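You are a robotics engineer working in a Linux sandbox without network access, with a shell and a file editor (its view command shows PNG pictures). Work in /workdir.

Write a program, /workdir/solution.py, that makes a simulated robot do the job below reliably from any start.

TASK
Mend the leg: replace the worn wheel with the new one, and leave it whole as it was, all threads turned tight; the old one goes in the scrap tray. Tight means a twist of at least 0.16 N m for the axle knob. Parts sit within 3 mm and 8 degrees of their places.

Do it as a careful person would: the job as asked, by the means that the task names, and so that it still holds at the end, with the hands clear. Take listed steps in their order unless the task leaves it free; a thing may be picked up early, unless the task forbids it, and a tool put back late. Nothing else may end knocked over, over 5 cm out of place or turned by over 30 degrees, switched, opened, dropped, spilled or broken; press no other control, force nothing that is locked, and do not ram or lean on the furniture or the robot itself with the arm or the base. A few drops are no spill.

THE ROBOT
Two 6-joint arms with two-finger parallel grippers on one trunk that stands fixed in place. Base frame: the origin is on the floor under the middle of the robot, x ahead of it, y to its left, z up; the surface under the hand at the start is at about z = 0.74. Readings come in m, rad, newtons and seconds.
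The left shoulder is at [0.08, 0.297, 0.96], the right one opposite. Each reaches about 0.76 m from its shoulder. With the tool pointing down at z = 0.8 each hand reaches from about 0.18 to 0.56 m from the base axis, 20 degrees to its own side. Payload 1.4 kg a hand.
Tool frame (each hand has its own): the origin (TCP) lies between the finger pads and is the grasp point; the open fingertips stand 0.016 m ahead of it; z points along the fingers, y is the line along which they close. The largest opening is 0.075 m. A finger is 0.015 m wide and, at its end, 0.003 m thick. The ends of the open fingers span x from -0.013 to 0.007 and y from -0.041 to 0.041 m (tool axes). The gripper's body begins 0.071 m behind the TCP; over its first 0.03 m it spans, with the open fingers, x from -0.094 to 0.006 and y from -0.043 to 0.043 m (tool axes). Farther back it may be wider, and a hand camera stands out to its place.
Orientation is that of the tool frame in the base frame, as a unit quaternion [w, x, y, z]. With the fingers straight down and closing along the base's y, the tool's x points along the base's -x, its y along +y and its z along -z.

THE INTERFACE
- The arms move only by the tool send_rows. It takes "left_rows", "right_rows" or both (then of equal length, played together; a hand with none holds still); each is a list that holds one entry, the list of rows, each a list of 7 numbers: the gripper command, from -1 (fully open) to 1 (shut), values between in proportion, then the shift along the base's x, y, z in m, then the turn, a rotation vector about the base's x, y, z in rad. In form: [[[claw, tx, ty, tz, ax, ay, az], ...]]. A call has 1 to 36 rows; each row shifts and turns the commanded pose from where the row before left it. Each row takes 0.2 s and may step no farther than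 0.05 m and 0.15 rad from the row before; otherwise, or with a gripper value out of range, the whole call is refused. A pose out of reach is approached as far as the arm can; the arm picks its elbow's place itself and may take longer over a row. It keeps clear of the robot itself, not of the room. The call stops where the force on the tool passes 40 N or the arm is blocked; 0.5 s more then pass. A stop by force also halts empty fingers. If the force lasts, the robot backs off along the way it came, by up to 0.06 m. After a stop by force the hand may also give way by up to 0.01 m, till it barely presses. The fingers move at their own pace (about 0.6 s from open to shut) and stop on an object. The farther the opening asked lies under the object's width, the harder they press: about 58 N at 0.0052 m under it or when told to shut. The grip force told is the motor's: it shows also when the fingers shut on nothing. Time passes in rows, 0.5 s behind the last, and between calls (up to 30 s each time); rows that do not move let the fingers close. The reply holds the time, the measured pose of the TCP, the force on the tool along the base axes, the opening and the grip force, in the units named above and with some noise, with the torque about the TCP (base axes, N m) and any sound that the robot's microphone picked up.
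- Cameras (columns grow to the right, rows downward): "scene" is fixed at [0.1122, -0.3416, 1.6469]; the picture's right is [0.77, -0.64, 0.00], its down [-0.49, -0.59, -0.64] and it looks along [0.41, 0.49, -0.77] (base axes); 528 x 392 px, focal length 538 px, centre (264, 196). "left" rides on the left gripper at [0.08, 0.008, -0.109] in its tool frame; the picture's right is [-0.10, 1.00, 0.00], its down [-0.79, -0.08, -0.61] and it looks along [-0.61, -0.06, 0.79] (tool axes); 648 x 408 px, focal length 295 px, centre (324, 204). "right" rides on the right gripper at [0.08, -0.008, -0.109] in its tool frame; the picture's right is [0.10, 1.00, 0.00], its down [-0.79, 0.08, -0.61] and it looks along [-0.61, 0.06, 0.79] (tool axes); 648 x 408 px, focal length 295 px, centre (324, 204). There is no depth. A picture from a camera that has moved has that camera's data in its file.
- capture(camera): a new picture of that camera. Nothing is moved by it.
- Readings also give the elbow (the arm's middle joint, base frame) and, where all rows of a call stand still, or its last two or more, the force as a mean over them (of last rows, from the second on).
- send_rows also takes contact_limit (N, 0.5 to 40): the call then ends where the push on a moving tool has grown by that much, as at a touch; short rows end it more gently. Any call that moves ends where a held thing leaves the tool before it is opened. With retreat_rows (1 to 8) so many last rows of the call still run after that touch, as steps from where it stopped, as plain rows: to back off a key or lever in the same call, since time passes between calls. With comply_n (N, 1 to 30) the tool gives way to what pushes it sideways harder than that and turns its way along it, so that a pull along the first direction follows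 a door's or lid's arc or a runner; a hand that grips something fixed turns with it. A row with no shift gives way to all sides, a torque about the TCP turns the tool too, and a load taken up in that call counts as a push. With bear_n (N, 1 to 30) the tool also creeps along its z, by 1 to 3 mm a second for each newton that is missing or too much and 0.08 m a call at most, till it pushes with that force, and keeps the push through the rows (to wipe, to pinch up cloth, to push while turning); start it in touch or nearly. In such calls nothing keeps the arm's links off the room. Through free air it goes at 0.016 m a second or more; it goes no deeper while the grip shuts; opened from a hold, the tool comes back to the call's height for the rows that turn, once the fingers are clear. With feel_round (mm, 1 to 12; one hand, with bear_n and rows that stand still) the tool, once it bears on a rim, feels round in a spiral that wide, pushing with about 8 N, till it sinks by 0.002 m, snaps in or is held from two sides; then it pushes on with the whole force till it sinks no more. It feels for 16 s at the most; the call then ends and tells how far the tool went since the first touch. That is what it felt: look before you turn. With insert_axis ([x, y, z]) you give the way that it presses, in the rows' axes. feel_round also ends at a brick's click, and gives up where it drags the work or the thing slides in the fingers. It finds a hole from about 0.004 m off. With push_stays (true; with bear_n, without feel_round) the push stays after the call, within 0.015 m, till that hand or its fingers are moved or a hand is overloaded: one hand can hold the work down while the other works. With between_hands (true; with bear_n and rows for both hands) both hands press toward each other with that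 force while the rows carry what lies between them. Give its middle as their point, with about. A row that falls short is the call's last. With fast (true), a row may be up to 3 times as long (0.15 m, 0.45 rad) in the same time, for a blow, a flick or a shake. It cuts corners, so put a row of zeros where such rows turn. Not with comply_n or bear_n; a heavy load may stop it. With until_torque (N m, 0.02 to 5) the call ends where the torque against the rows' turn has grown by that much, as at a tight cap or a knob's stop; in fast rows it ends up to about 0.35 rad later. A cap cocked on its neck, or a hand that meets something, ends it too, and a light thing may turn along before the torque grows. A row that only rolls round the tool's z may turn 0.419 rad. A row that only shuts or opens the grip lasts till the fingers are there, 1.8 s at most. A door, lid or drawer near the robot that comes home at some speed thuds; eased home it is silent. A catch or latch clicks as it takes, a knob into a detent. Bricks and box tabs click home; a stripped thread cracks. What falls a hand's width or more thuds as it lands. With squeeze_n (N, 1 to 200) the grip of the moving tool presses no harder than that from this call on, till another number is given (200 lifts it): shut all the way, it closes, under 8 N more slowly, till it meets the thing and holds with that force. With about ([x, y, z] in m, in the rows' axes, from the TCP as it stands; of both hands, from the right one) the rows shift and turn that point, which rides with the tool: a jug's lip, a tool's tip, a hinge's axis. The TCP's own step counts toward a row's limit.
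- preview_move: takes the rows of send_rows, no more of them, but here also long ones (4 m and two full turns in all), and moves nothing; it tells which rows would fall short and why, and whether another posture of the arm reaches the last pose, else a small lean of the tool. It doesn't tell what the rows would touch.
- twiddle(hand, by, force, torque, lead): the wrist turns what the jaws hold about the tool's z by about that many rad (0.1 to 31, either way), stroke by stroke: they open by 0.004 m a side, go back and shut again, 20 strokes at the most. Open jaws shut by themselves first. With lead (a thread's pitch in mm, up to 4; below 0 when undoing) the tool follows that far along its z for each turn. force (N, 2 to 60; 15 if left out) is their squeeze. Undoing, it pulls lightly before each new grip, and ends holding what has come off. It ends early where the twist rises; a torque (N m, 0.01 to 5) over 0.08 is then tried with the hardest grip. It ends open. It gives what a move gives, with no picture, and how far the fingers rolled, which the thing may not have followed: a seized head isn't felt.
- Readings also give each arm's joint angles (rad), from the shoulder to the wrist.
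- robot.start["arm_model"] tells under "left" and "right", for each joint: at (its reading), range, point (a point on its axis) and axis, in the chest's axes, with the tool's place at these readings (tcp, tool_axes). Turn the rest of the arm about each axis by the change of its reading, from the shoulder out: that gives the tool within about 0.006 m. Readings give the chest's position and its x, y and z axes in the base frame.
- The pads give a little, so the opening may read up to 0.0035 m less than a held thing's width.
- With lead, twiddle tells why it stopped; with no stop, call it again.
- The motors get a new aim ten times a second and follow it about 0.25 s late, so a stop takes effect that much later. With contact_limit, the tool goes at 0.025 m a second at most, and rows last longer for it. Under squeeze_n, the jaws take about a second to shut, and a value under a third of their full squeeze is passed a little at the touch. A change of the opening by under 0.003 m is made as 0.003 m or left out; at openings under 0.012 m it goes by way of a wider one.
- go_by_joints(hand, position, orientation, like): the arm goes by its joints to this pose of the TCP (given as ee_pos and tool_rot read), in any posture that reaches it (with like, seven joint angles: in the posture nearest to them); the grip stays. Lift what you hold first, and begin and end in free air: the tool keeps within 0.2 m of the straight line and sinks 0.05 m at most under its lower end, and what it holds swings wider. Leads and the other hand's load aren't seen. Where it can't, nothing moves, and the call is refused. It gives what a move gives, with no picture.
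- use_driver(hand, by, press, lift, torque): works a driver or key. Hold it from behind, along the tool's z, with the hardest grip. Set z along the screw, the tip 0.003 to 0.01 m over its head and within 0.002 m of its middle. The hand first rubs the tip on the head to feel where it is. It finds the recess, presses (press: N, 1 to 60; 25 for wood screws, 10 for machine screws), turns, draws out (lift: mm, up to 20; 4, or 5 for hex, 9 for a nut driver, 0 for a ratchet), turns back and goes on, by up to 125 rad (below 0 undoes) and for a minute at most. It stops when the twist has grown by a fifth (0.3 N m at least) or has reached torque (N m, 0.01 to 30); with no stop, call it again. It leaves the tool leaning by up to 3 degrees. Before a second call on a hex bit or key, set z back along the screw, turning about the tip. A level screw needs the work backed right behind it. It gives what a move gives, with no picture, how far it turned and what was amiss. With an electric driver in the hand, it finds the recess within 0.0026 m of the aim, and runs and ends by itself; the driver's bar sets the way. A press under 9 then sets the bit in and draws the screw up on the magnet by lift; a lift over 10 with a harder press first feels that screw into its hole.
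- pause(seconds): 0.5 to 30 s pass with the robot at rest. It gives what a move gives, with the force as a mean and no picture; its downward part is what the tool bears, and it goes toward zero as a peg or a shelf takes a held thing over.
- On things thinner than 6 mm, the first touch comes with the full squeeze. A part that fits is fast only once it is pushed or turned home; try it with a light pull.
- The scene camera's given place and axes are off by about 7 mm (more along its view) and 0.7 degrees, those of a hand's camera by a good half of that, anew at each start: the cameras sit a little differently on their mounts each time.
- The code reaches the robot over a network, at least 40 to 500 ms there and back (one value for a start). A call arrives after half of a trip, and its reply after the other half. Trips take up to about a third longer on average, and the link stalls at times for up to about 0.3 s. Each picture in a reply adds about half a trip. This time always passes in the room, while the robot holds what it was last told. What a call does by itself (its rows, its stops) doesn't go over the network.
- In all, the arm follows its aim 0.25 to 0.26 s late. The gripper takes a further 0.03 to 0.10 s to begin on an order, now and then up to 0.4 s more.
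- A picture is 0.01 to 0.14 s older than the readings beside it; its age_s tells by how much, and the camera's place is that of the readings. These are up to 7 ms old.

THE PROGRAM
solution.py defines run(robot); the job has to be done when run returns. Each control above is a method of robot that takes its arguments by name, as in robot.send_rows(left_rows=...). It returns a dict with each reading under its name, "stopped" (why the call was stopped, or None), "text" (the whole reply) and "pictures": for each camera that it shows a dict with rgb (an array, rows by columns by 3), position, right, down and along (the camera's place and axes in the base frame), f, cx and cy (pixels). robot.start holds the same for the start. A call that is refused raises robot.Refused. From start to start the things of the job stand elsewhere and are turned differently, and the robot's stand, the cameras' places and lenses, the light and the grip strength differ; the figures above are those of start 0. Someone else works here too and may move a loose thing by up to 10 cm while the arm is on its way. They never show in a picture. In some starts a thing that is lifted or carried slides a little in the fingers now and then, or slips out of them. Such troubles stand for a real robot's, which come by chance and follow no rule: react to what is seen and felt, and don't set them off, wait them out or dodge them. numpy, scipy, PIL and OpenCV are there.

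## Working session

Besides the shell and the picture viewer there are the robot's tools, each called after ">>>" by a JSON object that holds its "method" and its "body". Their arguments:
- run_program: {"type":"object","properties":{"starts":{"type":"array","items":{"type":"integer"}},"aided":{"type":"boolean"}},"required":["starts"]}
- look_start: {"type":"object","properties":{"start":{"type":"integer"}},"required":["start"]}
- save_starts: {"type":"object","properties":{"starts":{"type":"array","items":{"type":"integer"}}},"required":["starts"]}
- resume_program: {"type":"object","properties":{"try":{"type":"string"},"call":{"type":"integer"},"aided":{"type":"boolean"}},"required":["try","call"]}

Start 0 reads:
time_s: 0.0
left_ee_pos: [0.3036, 0.2511, 1.0276]
left_tool_rot: [-0.002, 0.0, 1.0, -0.002]
left_force: [-1.6, -1.1, -0.6]
left_moment: [0.01, 0.02, 0.02]
left_width: 0.0749
left_gripper_force: 0.1
left_joint angles: [0.166, 0.093, 0.0, 1.539, 1.511, 1.567, 0.168]
left_elbow: [0.1042, 0.293, 1.223]
right_ee_pos: [0.3976, -0.2994, 0.8833]
right_tool_rot: [-0.002, -0.003, 1.0, -0.002]
right_force: [-0.4, 0.2, 0.2]
right_moment: [0.02, -0.01, -0.02]
right_width: 0.0749
right_gripper_force: 0.0
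right_joint angles: [0.003, 0.475, 0.0, 1.623, 1.047, 1.574, -0.002]
right_elbow: [0.201, -0.2991, 1.195]
chest position: [-0.0, 0.0001, 0.9599]
chest axes: [[1.0, 0.0, 0.0], [0.0, 1.0, 0.0], [0.0, 0.0, 1.0]]
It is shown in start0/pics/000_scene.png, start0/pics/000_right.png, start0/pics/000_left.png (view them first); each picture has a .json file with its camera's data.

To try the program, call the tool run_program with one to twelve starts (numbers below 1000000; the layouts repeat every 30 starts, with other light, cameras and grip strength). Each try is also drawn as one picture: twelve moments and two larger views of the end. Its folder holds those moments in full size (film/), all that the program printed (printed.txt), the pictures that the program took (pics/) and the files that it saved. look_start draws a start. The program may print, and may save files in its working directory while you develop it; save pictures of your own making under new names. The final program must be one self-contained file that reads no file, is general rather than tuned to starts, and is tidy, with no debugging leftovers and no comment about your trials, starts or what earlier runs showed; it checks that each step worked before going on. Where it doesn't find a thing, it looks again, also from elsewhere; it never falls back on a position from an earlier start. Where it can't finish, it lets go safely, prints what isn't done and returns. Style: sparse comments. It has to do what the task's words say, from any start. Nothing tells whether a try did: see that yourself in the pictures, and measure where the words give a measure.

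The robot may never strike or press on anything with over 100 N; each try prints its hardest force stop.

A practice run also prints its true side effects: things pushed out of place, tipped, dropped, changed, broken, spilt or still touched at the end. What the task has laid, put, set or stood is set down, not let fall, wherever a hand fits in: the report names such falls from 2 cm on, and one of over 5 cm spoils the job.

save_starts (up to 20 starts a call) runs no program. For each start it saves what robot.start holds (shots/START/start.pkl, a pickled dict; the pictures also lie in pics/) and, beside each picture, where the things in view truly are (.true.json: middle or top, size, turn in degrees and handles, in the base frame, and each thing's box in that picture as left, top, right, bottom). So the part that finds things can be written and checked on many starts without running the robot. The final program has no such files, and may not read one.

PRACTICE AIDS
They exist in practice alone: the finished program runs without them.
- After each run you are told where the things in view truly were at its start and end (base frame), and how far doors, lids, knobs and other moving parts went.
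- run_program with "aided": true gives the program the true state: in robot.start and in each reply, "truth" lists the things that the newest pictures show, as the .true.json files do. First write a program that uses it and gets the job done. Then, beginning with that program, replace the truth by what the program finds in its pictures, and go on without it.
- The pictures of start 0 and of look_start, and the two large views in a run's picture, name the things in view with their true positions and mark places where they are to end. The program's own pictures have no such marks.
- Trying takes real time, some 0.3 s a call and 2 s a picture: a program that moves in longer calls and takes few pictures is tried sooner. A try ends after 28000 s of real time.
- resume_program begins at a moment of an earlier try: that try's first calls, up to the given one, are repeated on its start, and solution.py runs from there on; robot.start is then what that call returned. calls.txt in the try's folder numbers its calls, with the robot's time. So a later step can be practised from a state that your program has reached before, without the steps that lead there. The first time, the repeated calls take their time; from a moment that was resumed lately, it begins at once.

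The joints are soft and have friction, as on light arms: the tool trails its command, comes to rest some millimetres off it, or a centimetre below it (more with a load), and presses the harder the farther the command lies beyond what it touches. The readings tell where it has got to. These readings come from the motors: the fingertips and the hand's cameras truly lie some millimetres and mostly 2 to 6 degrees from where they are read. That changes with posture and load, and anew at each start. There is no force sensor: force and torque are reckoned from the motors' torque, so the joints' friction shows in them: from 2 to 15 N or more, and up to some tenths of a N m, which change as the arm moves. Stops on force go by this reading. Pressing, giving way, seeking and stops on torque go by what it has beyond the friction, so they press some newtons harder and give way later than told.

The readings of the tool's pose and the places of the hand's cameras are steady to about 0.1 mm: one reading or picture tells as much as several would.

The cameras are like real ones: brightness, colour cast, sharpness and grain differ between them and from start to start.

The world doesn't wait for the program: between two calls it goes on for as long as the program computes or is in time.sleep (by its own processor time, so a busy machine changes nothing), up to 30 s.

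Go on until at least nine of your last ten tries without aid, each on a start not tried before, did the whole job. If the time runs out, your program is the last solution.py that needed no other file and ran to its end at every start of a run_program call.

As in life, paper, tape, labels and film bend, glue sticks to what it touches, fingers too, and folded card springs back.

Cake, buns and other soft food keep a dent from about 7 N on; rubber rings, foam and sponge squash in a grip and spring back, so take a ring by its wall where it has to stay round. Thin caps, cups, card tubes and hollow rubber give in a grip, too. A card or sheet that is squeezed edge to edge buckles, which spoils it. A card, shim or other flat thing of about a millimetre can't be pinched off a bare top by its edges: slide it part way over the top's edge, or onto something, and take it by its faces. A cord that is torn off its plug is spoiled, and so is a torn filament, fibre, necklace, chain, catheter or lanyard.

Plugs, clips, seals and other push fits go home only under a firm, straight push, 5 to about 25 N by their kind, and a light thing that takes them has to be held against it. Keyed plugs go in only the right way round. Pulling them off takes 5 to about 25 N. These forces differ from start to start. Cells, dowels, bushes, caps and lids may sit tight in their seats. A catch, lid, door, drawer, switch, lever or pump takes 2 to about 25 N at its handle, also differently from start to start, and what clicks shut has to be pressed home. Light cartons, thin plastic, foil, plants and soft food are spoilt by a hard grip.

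```bash
cd /workdir; ls -laR . | head -50; for f in start0/pics/*.json; do echo $f; cat $f; echo; done; nproc; free -g; python3 -c "import cv2, scipy, numpy; print(cv2.__version__, scipy.__version__, numpy.__version__)"
```

```text
.:
total 16
drwxr-xr-x  4 agent agent 4096 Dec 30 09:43 .
drwxr-xr-x 22 root  root  4096 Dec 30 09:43 ..
drwxr-xr-x  2 agent agent 4096 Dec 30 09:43 pics
drwxr-xr-x  3 agent agent 4096 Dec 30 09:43 start0

./pics:
total 8
drwxr-xr-x 2 agent agent 4096 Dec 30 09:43 .
drwxr-xr-x 4 agent agent 4096 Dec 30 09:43 ..

./start0:
total 12
drwxr-xr-x 3 agent agent 4096 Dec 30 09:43 .
drwxr-xr-x 4 agent agent 4096 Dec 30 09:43 ..
drwxr-xr-x 2 agent agent 4096 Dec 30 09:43 pics

./start0/pics:
total 1052
drwxr-xr-x 2 agent agent   4096 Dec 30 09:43 .
drwxr-xr-x 3 agent agent   4096 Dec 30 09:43 ..
-rw-r--r-- 1 agent agent    197 Jan  1  1970 000_left.json
-rw-r--r-- 1 agent agent 352593 Jan  1  1970 000_left.png
-rw-r--r-- 1 agent agent    200 Jan  1  1970 000_right.json
-rw-r--r-- 1 agent agent 362579 Jan  1  1970 000_right.png
-rw-r--r-- 1 agent agent    199 Jan  1  1970 000_scene.json
-rw-r--r-- 1 agent agent 332040 Jan  1  1970 000_scene.png
start0/pics/000_left.json
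{"position": [0.2241, 0.259, 1.1373], "right": [0.098, 0.9952, -0.0036], "down": [0.7896, -0.0755, 0.609], "along": [0.6058, -0.0625, -0.7932], "f": 294.9, "cx": 324.0, "cy": 204.0, "age_s": 0.043}
start0/pics/000_right.json
{"position": [0.3175, -0.3072, 0.9936], "right": [-0.1017, 0.9948, -0.0028], "down": [0.7895, 0.0824, 0.6082], "along": [0.6053, 0.0596, -0.7938], "f": 294.9, "cx": 324.0, "cy": 204.0, "age_s": 0.047}
start0/pics/000_scene.json
{"position": [0.1122, -0.3416, 1.6469], "right": [0.7653, -0.6437, 0.0], "down": [-0.4941, -0.5875, -0.6408], "along": [0.4125, 0.4904, -0.7677], "f": 538.5, "cx": 264.0, "cy": 196.0, "age_s": 0.054}
2
               total        used        free      shared  buff/cache   available
Mem:               3           0           3           0           0           3
Swap:              0           0           0
4.12.0 1.16.1 2.3.5
```

View /workdir/start0/pics/000_scene.png

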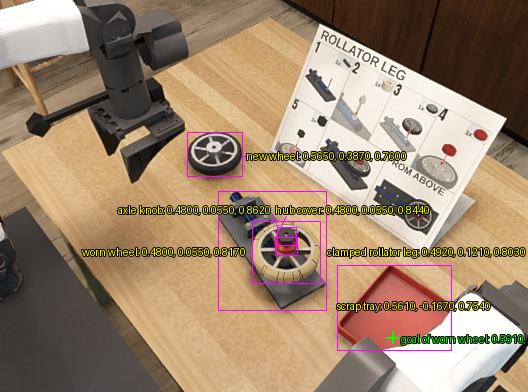

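View /workdir/start0/pics/000_right.png

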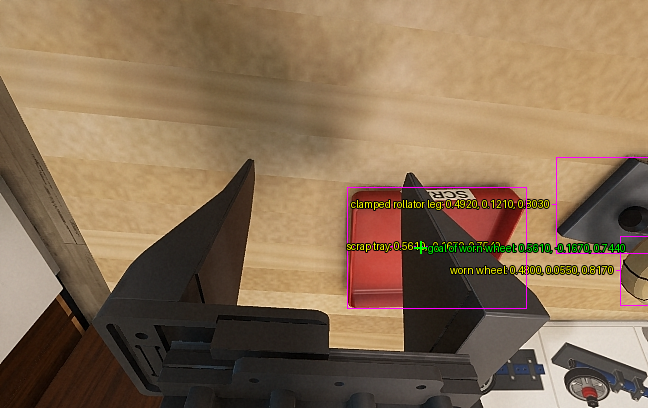

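View /workdir/start0/pics/000_left.png

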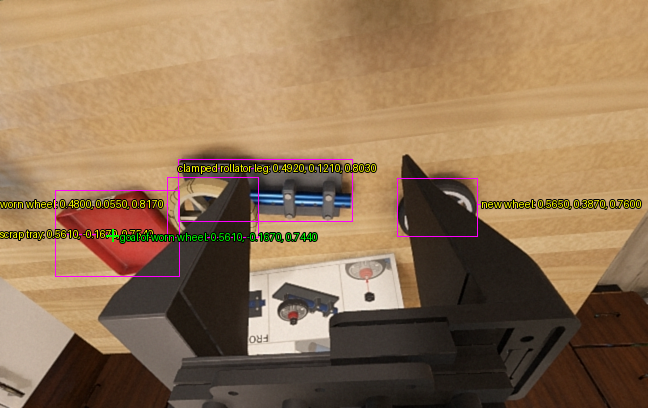

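>>> {"method": "save_starts", "body": {"starts": [0,1,2,3,4,5,6,7,8,9,10,11,12,13,14,15,16,17,18,19]}}

```text
shots/0: start.pkl, pics/000_scene.true.json, pics/000_right.true.json, pics/000_left.true.json
shots/1: start.pkl, pics/000_scene.true.json, pics/000_right.true.json, pics/000_left.true.json
shots/2: start.pkl, pics/000_scene.true.json, pics/000_right.true.json, pics/000_left.true.json
shots/3: start.pkl, pics/000_scene.true.json, pics/000_right.true.json, pics/000_left.true.json
shots/4: start.pkl, pics/000_scene.true.json, pics/000_right.true.json, pics/000_left.true.json
shots/5: start.pkl, pics/000_scene.true.json, pics/000_right.true.json, pics/000_left.true.json
shots/6: start.pkl, pics/000_scene.true.json, pics/000_right.true.json, pics/000_left.true.json
shots/7: start.pkl, pics/000_scene.true.json, pics/000_right.true.json, pics/000_left.true.json
shots/8: start.pkl, pics/000_scene.true.json, pics/000_right.true.json, pics/000_left.true.json
shots/9: start.pkl, pics/000_scene.true.json, pics/000_right.true.json, pics/000_left.true.json
shots/10: start.pkl, pics/000_scene.true.json, pics/000_right.true.json, pics/000_left.true.json
shots/11: start.pkl, pics/000_scene.true.json, pics/000_right.true.json, pics/000_left.true.json
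shots/12: start.pkl, pics/000_scene.true.json, pics/000_right.true.json, pics/000_left.true.json
shots/13: start.pkl, pics/000_scene.true.json, pics/000_right.true.json, pics/000_left.true.json
shots/14: start.pkl, pics/000_scene.true.json, pics/000_right.true.json, pics/000_left.true.json
shots/15: start.pkl, pics/000_scene.true.json, pics/000_right.true.json, pics/000_left.true.json
shots/16: start.pkl, pics/000_scene.true.json, pics/000_right.true.json, pics/000_left.true.json
shots/17: start.pkl, pics/000_scene.true.json, pics/000_right.true.json, pics/000_left.true.json
shots/18: start.pkl, pics/000_scene.true.json, pics/000_right.true.json, pics/000_left.true.json
shots/19: start.pkl, pics/000_scene.true.json, pics/000_right.true.json, pics/000_left.true.json
```

```bash
cd /workdir; ls -R shots | head -40; cat shots/0/pics/*scene*.true.json
```

```text
shots:
0
1
10
11
12
13
14
15
16
17
18
19
2
3
4
5
6
7
8
9

shots/0:
pics
start.pkl

shots/0/pics:
000_left.json
000_left.png
000_left.true.json
000_right.json
000_right.png
000_right.true.json
000_scene.json
000_scene.png
000_scene.true.json

shots/1:
pics
start.pkl
{"time_s": 0.0, "things": [{"name": "clamped rollator leg", "centre": [0.492, 0.121, 0.803], "size": [0.265, 0.1, 0.126], "yaw": -100.0, "tilt": 0, "foot_top_z": [0.74, 0.866], "box": [218, 191, 326, 310]}, {"name": "new wheel", "centre": [0.565, 0.387, 0.76], "size": [0.125, 0.125, 0.04], "yaw": -115.0, "tilt": 0, "foot_top_z": [0.74, 0.78], "handles": [[0.57, 0.333, 0.765]], "box": [187, 132, 242, 176]}, {"name": "hub cover", "centre": [0.48, 0.055, 0.844], "size": [0.04, 0.038, 0.015], "yaw": -100.0, "tilt": 0, "foot_top_z": [0.837, 0.852], "box": [275, 237, 297, 255]}, {"name": "axle knob", "centre": [0.48, 0.055, 0.862], "size": [0.033, 0.033, 0.019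], "yaw": -100.0, "tilt": 0, "foot_top_z": [0.852, 0.871], "box": [277, 227, 296, 245]}, {"name": "worn wheel", "centre": [0.48, 0.055, 0.817], "size": [0.125, 0.125, 0.04], "yaw": -100.0, "tilt": 0, "foot_top_z": [0.797, 0.837], "handles": [[0.499, 0.004, 0.822]], "box": [252, 221, 320, 283]}, {"name": "leg scrap", "top": [0.561, -0.167, 0.744], "size": [0.164, 0.164], "yaw": -83.0}, {"name": "scrap tray", "centre": [0.561, -0.167, 0.754], "size": [0.17, 0.17, 0.028], "yaw": -83.0, "tilt": 0, "foot_top_z": [0.74, 0.768], "box": [337, 265, 451, 350]}]}
```

>>> {"method": "save_starts", "body": {"starts": [20,21,22,23,24,25,26,27,28,29]}}

```text
shots/20: start.pkl, pics/000_scene.true.json, pics/000_right.true.json, pics/000_left.true.json
shots/21: start.pkl, pics/000_scene.true.json, pics/000_right.true.json, pics/000_left.true.json
shots/22: start.pkl, pics/000_scene.true.json, pics/000_right.true.json, pics/000_left.true.json
shots/23: start.pkl, pics/000_scene.true.json, pics/000_right.true.json, pics/000_left.true.json
shots/24: start.pkl, pics/000_scene.true.json, pics/000_right.true.json, pics/000_left.true.json
shots/25: start.pkl, pics/000_scene.true.json, pics/000_right.true.json, pics/000_left.true.json
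shots/26: start.pkl, pics/000_scene.true.json, pics/000_right.true.json, pics/000_left.true.json
shots/27: start.pkl, pics/000_scene.true.json, pics/000_right.true.json, pics/000_left.true.json
shots/28: start.pkl, pics/000_scene.true.json, pics/000_right.true.json, pics/000_left.true.json
shots/29: start.pkl, pics/000_scene.true.json, pics/000_right.true.json, pics/000_left.true.json
```

```bash
cd /workdir; cat > show.py <<'E'
import json,pickle,numpy as np,sys
for s in range(30):
    t=json.load(open(f'shots/{s}/pics/000_scene.true.json'))['things']
    st=pickle.load(open(f'shots/{s}/start.pkl','rb'))
    print(s, 'L',np.round(st['left_ee_pos'],2),'R',np.round(st['right_ee_pos'],2),'cam',np.round(st['pictures']['scene']['position'],2))
    for x in t:
        if x['name']=='leg scrap': continue
        print('    ',x['name'],x.get('centre'),x['size'],x['yaw'])
E
python3 show.py; python3 -c "
import pickle
st=pickle.load(open('/workdir/shots/0/start.pkl','rb'))
for k,v in st.items():
    if k!='pictures': print(k,v)
"
```

```text
0 L [0.3  0.25 1.03] R [ 0.4  -0.3   0.88] cam [ 0.11 -0.34  1.65]
     clamped rollator leg [0.492, 0.121, 0.803] [0.265, 0.1, 0.126] -100.0
     new wheel [0.565, 0.387, 0.76] [0.125, 0.125, 0.04] -115.0
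     hub cover [0.48, 0.055, 0.844] [0.04, 0.038, 0.015] -100.0
     axle knob [0.48, 0.055, 0.862] [0.033, 0.033, 0.019] -100.0
     worn wheel [0.48, 0.055, 0.817] [0.125, 0.125, 0.04] -100.0
     scrap tray [0.561, -0.167, 0.754] [0.17, 0.17, 0.028] -83.0
1 L [0.3  0.16 1.03] R [ 0.26 -0.46  1.02] cam [ 0.03 -0.38  1.68]
     clamped rollator leg [0.429, 0.032, 0.803] [0.265, 0.1, 0.126] -67.0
     new wheel [0.546, 0.288, 0.76] [0.125, 0.125, 0.04] -104.0
     hub cover [0.456, -0.03, 0.844] [0.04, 0.038, 0.015] -67.0
     axle knob [0.456, -0.03, 0.862] [0.033, 0.033, 0.019] -67.0
     worn wheel [0.456, -0.03, 0.817] [0.125, 0.125, 0.04] -67.0
2 L [0.3  0.15 1.03] R [ 0.3  -0.15  1.03] cam [-0.32 -1.16  1.91]
     clamped rollator leg [0.443, 0.037, 0.803] [0.265, 0.1, 0.126] -72.0
     new wheel [0.42, 0.279, 0.76] [0.125, 0.125, 0.04] -118.0
     hub cover [0.463, -0.028, 0.844] [0.04, 0.038, 0.015] -72.0
     axle knob [0.463, -0.028, 0.862] [0.033, 0.033, 0.019] -72.0
     worn wheel [0.463, -0.028, 0.817] [0.125, 0.125, 0.04] -72.0
     scrap tray [0.456, -0.269, 0.754] [0.17, 0.17, 0.028] -72.0
     rollator leg leaflet [0.685, -0.031, 0.873] [0.42, 0.193, 0.265] -92.0
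3 L [0.3  0.15 1.03] R [ 0.26 -0.09  1.03] cam [0.31 0.75 1.4 ]
     clamped rollator leg [0.359, 0.038, 0.803] [0.265, 0.1, 0.126] -37.0
     new wheel [0.495, 0.274, 0.76] [0.125, 0.125, 0.04] -96.0
     hub cover [0.413, -0.003, 0.844] [0.04, 0.038, 0.015] -37.0
     axle knob [0.413, -0.003, 0.862] [0.033, 0.033, 0.019] -37.0
     worn wheel [0.413, -0.003, 0.817] [0.125, 0.125, 0.04] -37.0
     scrap tray [0.473, -0.227, 0.754] [0.17, 0.17, 0.028] -116.0
4 L [0.3  0.15 1.03] R [ 0.25 -0.11  1.03] cam [0.49 0.73 1.43]
     clamped rollator leg [0.43, 0.009, 0.803] [0.265, 0.1, 0.126] -111.0
     new wheel [0.511, 0.272, 0.76] [0.125, 0.125, 0.04] -104.0
     hub cover [0.406, -0.054, 0.844] [0.04, 0.038, 0.015] -111.0
     axle knob [0.406, -0.054, 0.862] [0.033, 0.033, 0.019] -111.0
     worn wheel [0.406, -0.054, 0.817] [0.125, 0.125, 0.04] -111.0
     scrap tray [0.479, -0.248, 0.754] [0.17, 0.17, 0.028] -101.0
5 L [0.25 0.11 1.03] R [ 0.25 -0.1   1.03] cam [-0.    0.61  1.91]
     clamped rollator leg [0.443, 0.039, 0.803] [0.265, 0.1, 0.126] -61.0
     new wheel [0.453, 0.269, 0.76] [0.125, 0.125, 0.04] -84.0
     hub cover [0.475, -0.02, 0.844] [0.04, 0.038, 0.015] -61.0
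     axle knob [0.475, -0.02, 0.862] [0.033, 0.033, 0.019] -61.0
     worn wheel [0.475, -0.02, 0.817] [0.125, 0.125, 0.04] -61.0
     scrap tray [0.427, -0.249, 0.754] [0.17, 0.17, 0.028] -83.0
6 L [0.26 0.09 1.03] R [ 0.29 -0.17  1.03] cam [ 0.24 -0.78  1.38]
     clamped rollator leg [0.346, -0.003, 0.803] [0.265, 0.1, 0.126] -48.0
     new wheel [0.406, 0.263, 0.76] [0.125, 0.125, 0.04] -94.0
     hub cover [0.392, -0.053, 0.844] [0.04, 0.038, 0.015] -48.0
     axle knob [0.392, -0.053, 0.862] [0.033, 0.033, 0.019] -48.0
     worn wheel [0.392, -0.053, 0.817] [0.125, 0.125, 0.04] -48.0
     scrap tray [0.452, -0.257, 0.754] [0.17, 0.17, 0.028] -99.0
7 L [0.26 0.08 1.03] R [ 0.28 -0.18  1.03] cam [0.29 0.54 1.53]
     clamped rollator leg [0.445, -0.073, 0.803] [0.265, 0.1, 0.126] -131.0
     new wheel [0.515, 0.168, 0.76] [0.125, 0.125, 0.04] -108.0
     hub cover [0.4, -0.124, 0.844] [0.04, 0.038, 0.015] -131.0
     axle knob [0.4, -0.124, 0.862] [0.033, 0.033, 0.019] -131.0
     worn wheel [0.4, -0.124, 0.817] [0.125, 0.125, 0.04] -131.0
     scrap tray [0.491, -0.348, 0.754] [0.17, 0.17, 0.028] -88.0
8 L [0.29 0.15 1.03] R [ 0.25 -0.11  1.03] cam [ 0.24 -0.68  1.49]
     clamped rollator leg [0.444, 0.026, 0.803] [0.265, 0.1, 0.126] -122.0
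     new wheel [0.522, 0.278, 0.76] [0.125, 0.125, 0.04] -105.0
     hub cover [0.408, -0.031, 0.844] [0.04, 0.038, 0.015] -122.0
     axle knob [0.408, -0.031, 0.862] [0.033, 0.033, 0.019] -122.0
     worn wheel [0.408, -0.031, 0.817] [0.125, 0.125, 0.04] -122.0
     scrap tray [0.543, -0.269, 0.754] [0.17, 0.17, 0.028] -91.0
9 L [0.31 0.3  1.03] R [ 0.27 -0.19  1.03] cam [-0.19  0.59  1.83]
     clamped rollator leg [0.405, -0.097, 0.803] [0.265, 0.1, 0.126] -69.0
     new wheel [0.495, 0.189, 0.76] [0.125, 0.125, 0.04] -109.0
     hub cover [0.429, -0.16, 0.844] [0.04, 0.038, 0.015] -69.0
     axle knob [0.429, -0.16, 0.862] [0.033, 0.033, 0.019] -69.0
     worn wheel [0.429, -0.16, 0.817] [0.125, 0.125, 0.04] -69.0
     scrap tray [0.487, -0.364, 0.754] [0.17, 0.17, 0.028] -102.0
10 L [0.25 0.1  1.03] R [ 0.29 -0.16  1.03] cam [ 0.26 -0.75  1.43]
     clamped rollator leg [0.454, 0.007, 0.803] [0.265, 0.1, 0.126] -93.0
     new wheel [0.484, 0.269, 0.76] [0.125, 0.125, 0.04] -67.0
     hub cover [0.451, -0.06, 0.844] [0.04, 0.038, 0.015] -93.0
     axle knob [0.451, -0.06, 0.862] [0.033, 0.033, 0.019] -93.0
     worn wheel [0.451, -0.06, 0.817] [0.125, 0.125, 0.04] -93.0
     scrap tray [0.475, -0.265, 0.754] [0.17, 0.17, 0.028] -66.0
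11 L [0.28 0.17 1.03] R [ 0.4  -0.3   0.88] cam [ 0.28 -0.53  1.6 ]
     clamped rollator leg [0.447, 0.14, 0.803] [0.265, 0.1, 0.126] -143.0
     new wheel [0.534, 0.364, 0.76] [0.125, 0.125, 0.04] -100.0
     hub cover [0.393, 0.099, 0.844] [0.04, 0.038, 0.015] -143.0
     axle knob [0.393, 0.099, 0.862] [0.033, 0.033, 0.019] -143.0
     worn wheel [0.393, 0.099, 0.817] [0.125, 0.125, 0.04] -143.0
     scrap tray [0.521, -0.169, 0.754] [0.17, 0.17, 0.028] -79.0
12 L [0.29 0.16 1.03] R [ 0.4  -0.3   0.88] cam [0.06 0.7  1.37]
     clamped rollator leg [0.516, 0.083, 0.803] [0.265, 0.1, 0.126] -89.0
     new wheel [0.475, 0.323, 0.76] [0.125, 0.125, 0.04] -98.0
     hub cover [0.517, 0.015, 0.844] [0.04, 0.038, 0.015] -89.0
     axle knob [0.517, 0.015, 0.862] [0.033, 0.033, 0.019] -89.0
     worn wheel [0.517, 0.015, 0.817] [0.125, 0.125, 0.04] -89.0
     scrap tray [0.511, -0.21, 0.754] [0.17, 0.17, 0.028] -91.0
13 L [0.26 0.08 1.03] R [ 0.28 -0.18  1.03] cam [0.19 0.45 1.62]
     clamped rollator leg [0.477, -0.015, 0.803] [0.265, 0.1, 0.126] -89.0
     new wheel [0.565, 0.211, 0.76] [0.125, 0.125, 0.04] -81.0
     hub cover [0.478, -0.083, 0.844] [0.04, 0.038, 0.015] -89.0
     axle knob [0.478, -0.083, 0.862] [0.033, 0.033, 0.019] -89.0
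     worn wheel [0.478, -0.083, 0.817] [0.125, 0.125, 0.04] -89.0
     scrap tray [0.573, -0.305, 0.754] [0.17, 0.17, 0.028] -74.0
14 L [0.25 0.11 1.03] R [ 0.3  -0.15  1.03] cam [0.13 0.72 1.38]
     clamped rollator leg [0.413, 0.03, 0.803] [0.265, 0.1, 0.126] -53.0
     new wheel [0.494, 0.284, 0.76] [0.125, 0.125, 0.04] -97.0
     hub cover [0.454, -0.024, 0.844] [0.04, 0.038, 0.015] -53.0
     axle knob [0.454, -0.024, 0.862] [0.033, 0.033, 0.019] -53.0
     worn wheel [0.454, -0.024, 0.817] [0.125, 0.125, 0.04] -53.0
     scrap tray [0.47, -0.257, 0.754] [0.17, 0.17, 0.028] -83.0
15 L [0.3  0.15 1.03] R [ 0.25 -0.11  1.03] cam [0.29 0.6  1.53]
     clamped rollator leg [0.479, 0.032, 0.803] [0.265, 0.1, 0.126] -99.0
     new wheel [0.444, 0.255, 0.76] [0.125, 0.125, 0.04] -91.0
     hub cover [0.469, -0.034, 0.844] [0.04, 0.038, 0.015] -99.0
     axle knob [0.469, -0.034, 0.862] [0.033, 0.033, 0.019] -99.0
     worn wheel [0.469, -0.034, 0.817] [0.125, 0.125, 0.04] -99.0
     scrap tray [0.42, -0.231, 0.754] [0.17, 0.17, 0.028] -101.0
16 L [0.25 0.12 1.03] R [ 0.3  -0.15  1.03] cam [-0.16  1.12  1.15]
     clamped rollator leg [0.359, 0.016, 0.803] [0.265, 0.1, 0.126] -115.0
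     new wheel [0.435, 0.275, 0.76] [0.125, 0.125, 0.04] -80.0
     hub cover [0.331, -0.045, 0.844] [0.04, 0.038, 0.015] -115.0
     axle knob [0.331, -0.045, 0.862] [0.033, 0.033, 0.019] -115.0
     worn wheel [0.331, -0.045, 0.817] [0.125, 0.125, 0.04] -115.0
     scrap tray [0.433, -0.274, 0.754] [0.17, 0.17, 0.028] -80.0
     rollator leg leaflet [0.693, -0.028, 0.873] [0.42, 0.193, 0.265] -88.0
17 L [0.26 0.09 1.03] R [ 0.25 -0.11  1.03] cam [-0.02  0.84  2.27]
     clamped rollator leg [0.509, 0.023, 0.803] [0.265, 0.1, 0.126] -118.0
     new wheel [0.551, 0.274, 0.76] [0.125, 0.125, 0.04] -79.0
     hub cover [0.477, -0.037, 0.844] [0.04, 0.038, 0.015] -118.0
     axle knob [0.477, -0.037, 0.862] [0.033, 0.033, 0.019] -118.0
     worn wheel [0.477, -0.037, 0.817] [0.125, 0.125, 0.04] -118.0
     scrap tray [0.552, -0.253, 0.754] [0.17, 0.17, 0.028] -100.0
18 L [0.29 0.16 1.03] R [ 0.4  -0.3   0.88] cam [0.26 0.66 1.57]
     clamped rollator leg [0.475, 0.115, 0.803] [0.265, 0.1, 0.126] -55.0
     new wheel [0.513, 0.367, 0.76] [0.125, 0.125, 0.04] -88.0
     hub cover [0.514, 0.06, 0.844] [0.04, 0.038, 0.015] -55.0
     axle knob [0.514, 0.06, 0.862] [0.033, 0.033, 0.019] -55.0
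     worn wheel [0.514, 0.06, 0.817] [0.125, 0.125, 0.04] -55.0
     scrap tray [0.491, -0.169, 0.754] [0.17, 0.17, 0.028] -71.0
19 L [0.26 0.08 1.03] R [ 0.29 -0.17  1.03] cam [ 0.09 -1.03  1.62]
     clamped rollator leg [0.45, -0.011, 0.803] [0.265, 0.1, 0.126] -126.0
     new wheel [0.464, 0.233, 0.76] [0.125, 0.125, 0.04] -81.0
     hub cover [0.41, -0.065, 0.844] [0.04, 0.038, 0.015] -126.0
     axle knob [0.41, -0.065, 0.862] [0.033, 0.033, 0.019] -126.0
     worn wheel [0.41, -0.065, 0.817] [0.125, 0.125, 0.04] -126.0
     scrap tray [0.485, -0.308, 0.754] [0.17, 0.17, 0.028] -95.0
20 L [0.31 0.3  1.03] R [ 0.28 -0.18  1.03] cam [ 0.17 -0.71  1.41]
     clamped rollator leg [0.509, -0.028, 0.803] [0.265, 0.1, 0.126] -131.0
     new wheel [0.552, 0.205, 0.76] [0.125, 0.125, 0.04] -120.0
     hub cover [0.464, -0.079, 0.844] [0.04, 0.038, 0.015] -131.0
     axle knob [0.464, -0.079, 0.862] [0.033, 0.033, 0.019] -131.0
     worn wheel [0.464, -0.079, 0.817] [0.125, 0.125, 0.04] -131.0
     scrap tray [0.53, -0.293, 0.754] [0.17, 0.17, 0.028] -91.0
21 L [0.25 0.1  1.03] R [ 0.28 -0.18  1.03] cam [0.29 0.68 1.9 ]
     clamped rollator leg [0.492, -0.027, 0.803] [0.265, 0.1, 0.126] -92.0
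     new wheel [0.506, 0.232, 0.76] [0.125, 0.125, 0.04] -101.0
     hub cover [0.49, -0.095, 0.844] [0.04, 0.038, 0.015] -92.0
     axle knob [0.49, -0.095, 0.862] [0.033, 0.033, 0.019] -92.0
     worn wheel [0.49, -0.095, 0.817] [0.125, 0.125, 0.04] -92.0
     scrap tray [0.531, -0.301, 0.754] [0.17, 0.17, 0.028] -88.0
22 L [0.3  0.3  1.03] R [ 0.28 -0.18  1.03] cam [ 0.37 -0.64  1.65]
     clamped rollator leg [0.456, -0.079, 0.803] [0.265, 0.1, 0.126] -107.0
     new wheel [0.534, 0.186, 0.76] [0.125, 0.125, 0.04] -75.0
     hub cover [0.436, -0.143, 0.844] [0.04, 0.038, 0.015] -107.0
     axle knob [0.436, -0.143, 0.862] [0.033, 0.033, 0.019] -107.0
     worn wheel [0.436, -0.143, 0.817] [0.125, 0.125, 0.04] -107.0
     scrap tray [0.541, -0.339, 0.754] [0.17, 0.17, 0.028] -100.0
23 L [0.3  0.25 1.03] R [ 0.39 -0.3   0.88] cam [ 0.07 -0.4   1.6 ]
     clamped rollator leg [0.4, 0.134, 0.803] [0.265, 0.1, 0.126] -75.0
     new wheel [0.482, 0.381, 0.76] [0.125, 0.125, 0.04] -84.0
     hub cover [0.418, 0.069, 0.844] [0.04, 0.038, 0.015] -75.0
     axle knob [0.418, 0.069, 0.862] [0.033, 0.033, 0.019] -75.0
     worn wheel [0.418, 0.069, 0.817] [0.125, 0.125, 0.04] -75.0
     scrap tray [0.472, -0.16, 0.754] [0.17, 0.17, 0.028] -67.0
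24 L [0.31 0.3  1.03] R [ 0.28 -0.17  1.03] cam [ 0.27 -0.77  1.52]
     clamped rollator leg [0.468, -0.077, 0.803] [0.265, 0.1, 0.126] -97.0
     new wheel [0.512, 0.181, 0.76] [0.125, 0.125, 0.04] -82.0
     hub cover [0.46, -0.145, 0.844] [0.04, 0.038, 0.015] -97.0
     axle knob [0.46, -0.145, 0.862] [0.033, 0.033, 0.019] -97.0
     worn wheel [0.46, -0.145, 0.817] [0.125, 0.125, 0.04] -97.0
     scrap tray [0.514, -0.362, 0.754] [0.17, 0.17, 0.028] -101.0
25 L [0.25 0.12 1.03] R [ 0.25 -0.1   1.03] cam [0.24 0.62 1.53]
     clamped rollator leg [0.48, -0.008, 0.803] [0.265, 0.1, 0.126] -147.0
     new wheel [0.525, 0.219, 0.76] [0.125, 0.125, 0.04] -116.0
     hub cover [0.424, -0.045, 0.844] [0.04, 0.038, 0.015] -147.0
     axle knob [0.424, -0.045, 0.862] [0.033, 0.033, 0.019] -147.0
     worn wheel [0.424, -0.045, 0.817] [0.125, 0.125, 0.04] -147.0
26 L [0.3  0.25 1.03] R [ 0.4  -0.3   0.88] cam [ 0.19 -0.39  1.62]
     clamped rollator leg [0.451, 0.14, 0.803] [0.265, 0.1, 0.126] -61.0
     new wheel [0.554, 0.384, 0.76] [0.125, 0.125, 0.04] -82.0
     hub cover [0.483, 0.08, 0.844] [0.04, 0.038, 0.015] -61.0
     axle knob [0.483, 0.08, 0.862] [0.033, 0.033, 0.019] -61.0
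     worn wheel [0.483, 0.08, 0.817] [0.125, 0.125, 0.04] -61.0
     scrap tray [0.544, -0.134, 0.754] [0.17, 0.17, 0.028] -90.0
27 L [0.26 0.09 1.03] R [ 0.25 -0.1   1.03] cam [ 0.22 -0.71  1.46]
     clamped rollator leg [0.425, 0.021, 0.803] [0.265, 0.1, 0.126] -87.0
     new wheel [0.47, 0.262, 0.76] [0.125, 0.125, 0.04] -94.0
     hub cover [0.429, -0.047, 0.844] [0.04, 0.038, 0.015] -87.0
     axle knob [0.429, -0.047, 0.862] [0.033, 0.033, 0.019] -87.0
     worn wheel [0.429, -0.047, 0.817] [0.125, 0.125, 0.04] -87.0
     scrap tray [0.511, -0.265, 0.754] [0.17, 0.17, 0.028] -86.0
28 L [0.3  0.14 1.03] R [ 0.25 -0.12  1.03] cam [ 0.15 -0.49  1.66]
     clamped rollator leg [0.446, 0.006, 0.803] [0.265, 0.1, 0.126] -51.0
     new wheel [0.504, 0.283, 0.76] [0.125, 0.125, 0.04] -101.0
     hub cover [0.488, -0.047, 0.844] [0.04, 0.038, 0.015] -51.0
     axle knob [0.488, -0.047, 0.862] [0.033, 0.033, 0.019] -51.0
     worn wheel [0.488, -0.047, 0.817] [0.125, 0.125, 0.04] -51.0
     scrap tray [0.515, -0.259, 0.754] [0.17, 0.17, 0.028] -72.0
29 L [0.28 0.18 1.03] R [ 0.4  -0.3   0.88] cam [0.2  0.63 1.55]
     clamped rollator leg [0.464, 0.092, 0.803] [0.265, 0.1, 0.126] -38.0
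     new wheel [0.556, 0.326, 0.76] [0.125, 0.125, 0.04] -71.0
     hub cover [0.517, 0.05, 0.844] [0.04, 0.038, 0.015] -38.0
     axle knob [0.517, 0.05, 0.862] [0.033, 0.033, 0.019] -38.0
     worn wheel [0.517, 0.05, 0.817] [0.125, 0.125, 0.04] -38.0
     scrap tray [0.543, -0.208, 0.754] [0.17, 0.17, 0.028] -92.0
stopped None
text time_s: 0.0
left_ee_pos: [0.3036, 0.2511, 1.0276]
left_tool_rot: [-0.002, 0.0, 1.0, -0.002]
left_force: [-1.6, -1.1, -0.6]
left_moment: [0.01, 0.02, 0.02]
left_width: 0.0749
left_gripper_force: 0.1
left_joint angles: [0.166, 0.093, 0.0, 1.539, 1.511, 1.567, 0.168]
left_elbow: [0.1042, 0.293, 1.223]
right_ee_pos: [0.3976, -0.2994, 0.8833]
right_tool_rot: [-0.002, -0.003, 1.0, -0.002]
right_force: [-0.4, 0.2, 0.2]
right_moment: [0.02, -0.01, -0.02]
right_width: 0.0749
right_gripper_force: 0.0
right_joint angles: [0.003, 0.475, 0.0, 1.623, 1.047, 1.574, -0.002]
right_elbow: [0.201, -0.2991, 1.195]
chest position: [-0.0, 0.0001, 0.9599]
chest axes: [[1.0, 0.0, 0.0], [0.0, 1.0, 0.0], [0.0, 0.0, 1.0]]
time_s 0.0
left_ee_pos [0.3036, 0.2511, 1.0276]
left_tool_rot [-0.002, 0.0, 1.0, -0.002]
left_force [-1.6, -1.1, -0.6]
left_moment [0.01, 0.02, 0.02]
left_width 0.0749
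left_gripper_force 0.1
left_joint angles [0.166, 0.093, 0.0, 1.539, 1.511, 1.567, 0.168]
left_elbow [0.1042, 0.293, 1.223]
right_ee_pos [0.3976, -0.2994, 0.8833]
right_tool_rot [-0.002, -0.003, 1.0, -0.002]
right_force [-0.4, 0.2, 0.2]
right_moment [0.02, -0.01, -0.02]
right_width 0.0749
right_gripper_force 0.0
right_joint angles [0.003, 0.475, 0.0, 1.623, 1.047, 1.574, -0.002]
right_elbow [0.201, -0.2991, 1.195]
chest position [-0.0, 0.0001, 0.9599]
chest axes [[1.0, 0.0, 0.0], [0.0, 1.0, 0.0], [0.0, 0.0, 1.0]]
arm_model {'left': {'at': [0.1665, 0.0925, 0.00017, 1.5399, 1.51233, 1.56678, 0.16703], 'range': [[-2.58309, 3.01942], [-1.53589, 2.05949], [0.0, 0.0], [0.03491, 3.05433], [-1.53589, 1.53589], [0.03491, 3.10669], [-2.05949, 2.05949]], 'point': [[0.06, 0.3, -0.0409], [0.0797, 0.2967, 0.0], [0.0797, 0.2967, 0.0], [0.1037, 0.2926, 0.2629], [0.3485, 0.2515, 0.3077], [0.3873, 0.245, 0.2336], [0.3482, 0.2514, 0.1984]], 'axis': [[0.0, 0.0, -1.0], [0.1657, 0.9862, 0.0], [0.0, 0.0, 0.0], [0.1657, 0.9862, 0.0], [0.1657, 0.9862, 0.0], [0.9862, -0.1657, -0.003], [0.0036, 0.0035, 1.0]], 'slides': [False, False, False, False, False, False, False], 'tcp': [0.3037, 0.251, 0.0676], 'tool_axes': [[-1.0, -0.0007, 0.0036], [-0.0007, 1.0, -0.0035], [-0.0036, -0.0035, -1.0]]}, 'right': {'at': [0.00349, 0.47403, 0.0, 1.62403, 1.04702, 1.57394, -0.00192], 'range': [[-2.58309, 3.01942], [-1.53589, 2.05949], [0.0, 0.0], [0.03491, 3.05433], [-1.53589, 1.53589], [0.03491, 3.10669], [-2.05949, 2.05949]], 'point': [[0.06, -0.3, -0.0409], [0.08, -0.2999, 0.0], [0.08, -0.2999, 0.0], [0.2005, -0.2995, 0.2349], [0.4424, -0.2987, 0.1634], [0.4817, -0.2985, 0.0893], [0.442, -0.2988, 0.0541]], 'axis': [[0.0, 0.0, 1.0], [-0.0035, 1.0, 0.0], [0.0, 0.0, 0.0], [-0.0035, 1.0, 0.0], [-0.0035, 1.0, 0.0], [-1.0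, -0.0035, 0.0036], [-0.0036, -0.0032, -1.0]], 'slides': [False, False, False, False, False, False, False], 'tcp': [0.3976, -0.2995, -0.0767], 'tool_axes': [[-1.0, -0.0053, 0.0036], [-0.0053, 1.0, -0.0032], [-0.0036, -0.0032, -1.0]]}}
```

```bash
cd /workdir; mkdir -p v; cat > mont.py <<'E'
import cv2,sys,numpy as np
def mont(files,cols,out,scale=1):
    ims=[cv2.imread(f) if isinstance(f,str) else f for f in files]
    h=max(i.shape[0] for i in ims); w=max(i.shape[1] for i in ims)
    rows=(len(ims)+cols-1)//cols
    M=np.zeros((rows*h,cols*w,3),np.uint8)
    for k,i in enumerate(ims):
        M[k//cols*h:k//cols*h+i.shape[0],k%cols*w:k%cols*w+i.shape[1]]=i
    if scale!=1: M=cv2.resize(M,None,fx=scale,fy=scale,interpolation=cv2.INTER_AREA if scale<1 else cv2.INTER_CUBIC)
    cv2.imwrite(out,M)
if __name__=='__main__':
    mont(sys.argv[4:],int(sys.argv[2]),sys.argv[1],float(sys.argv[3]))
E
python3 mont.py v/a.png 4 1 $(for s in 1 2 3 4 5 6 7 8 9 10 11 12; do echo shots/$s/pics/000_scene.png; done)
python3 -c "
import cv2
i=cv2.imread('shots/0/pics/000_scene.png')
cv2.imwrite('v/b.png',cv2.resize(i[10:320,180:520],None,fx=4,fy=4,interpolation=cv2.INTER_CUBIC))"
```

```text
(no output)
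```

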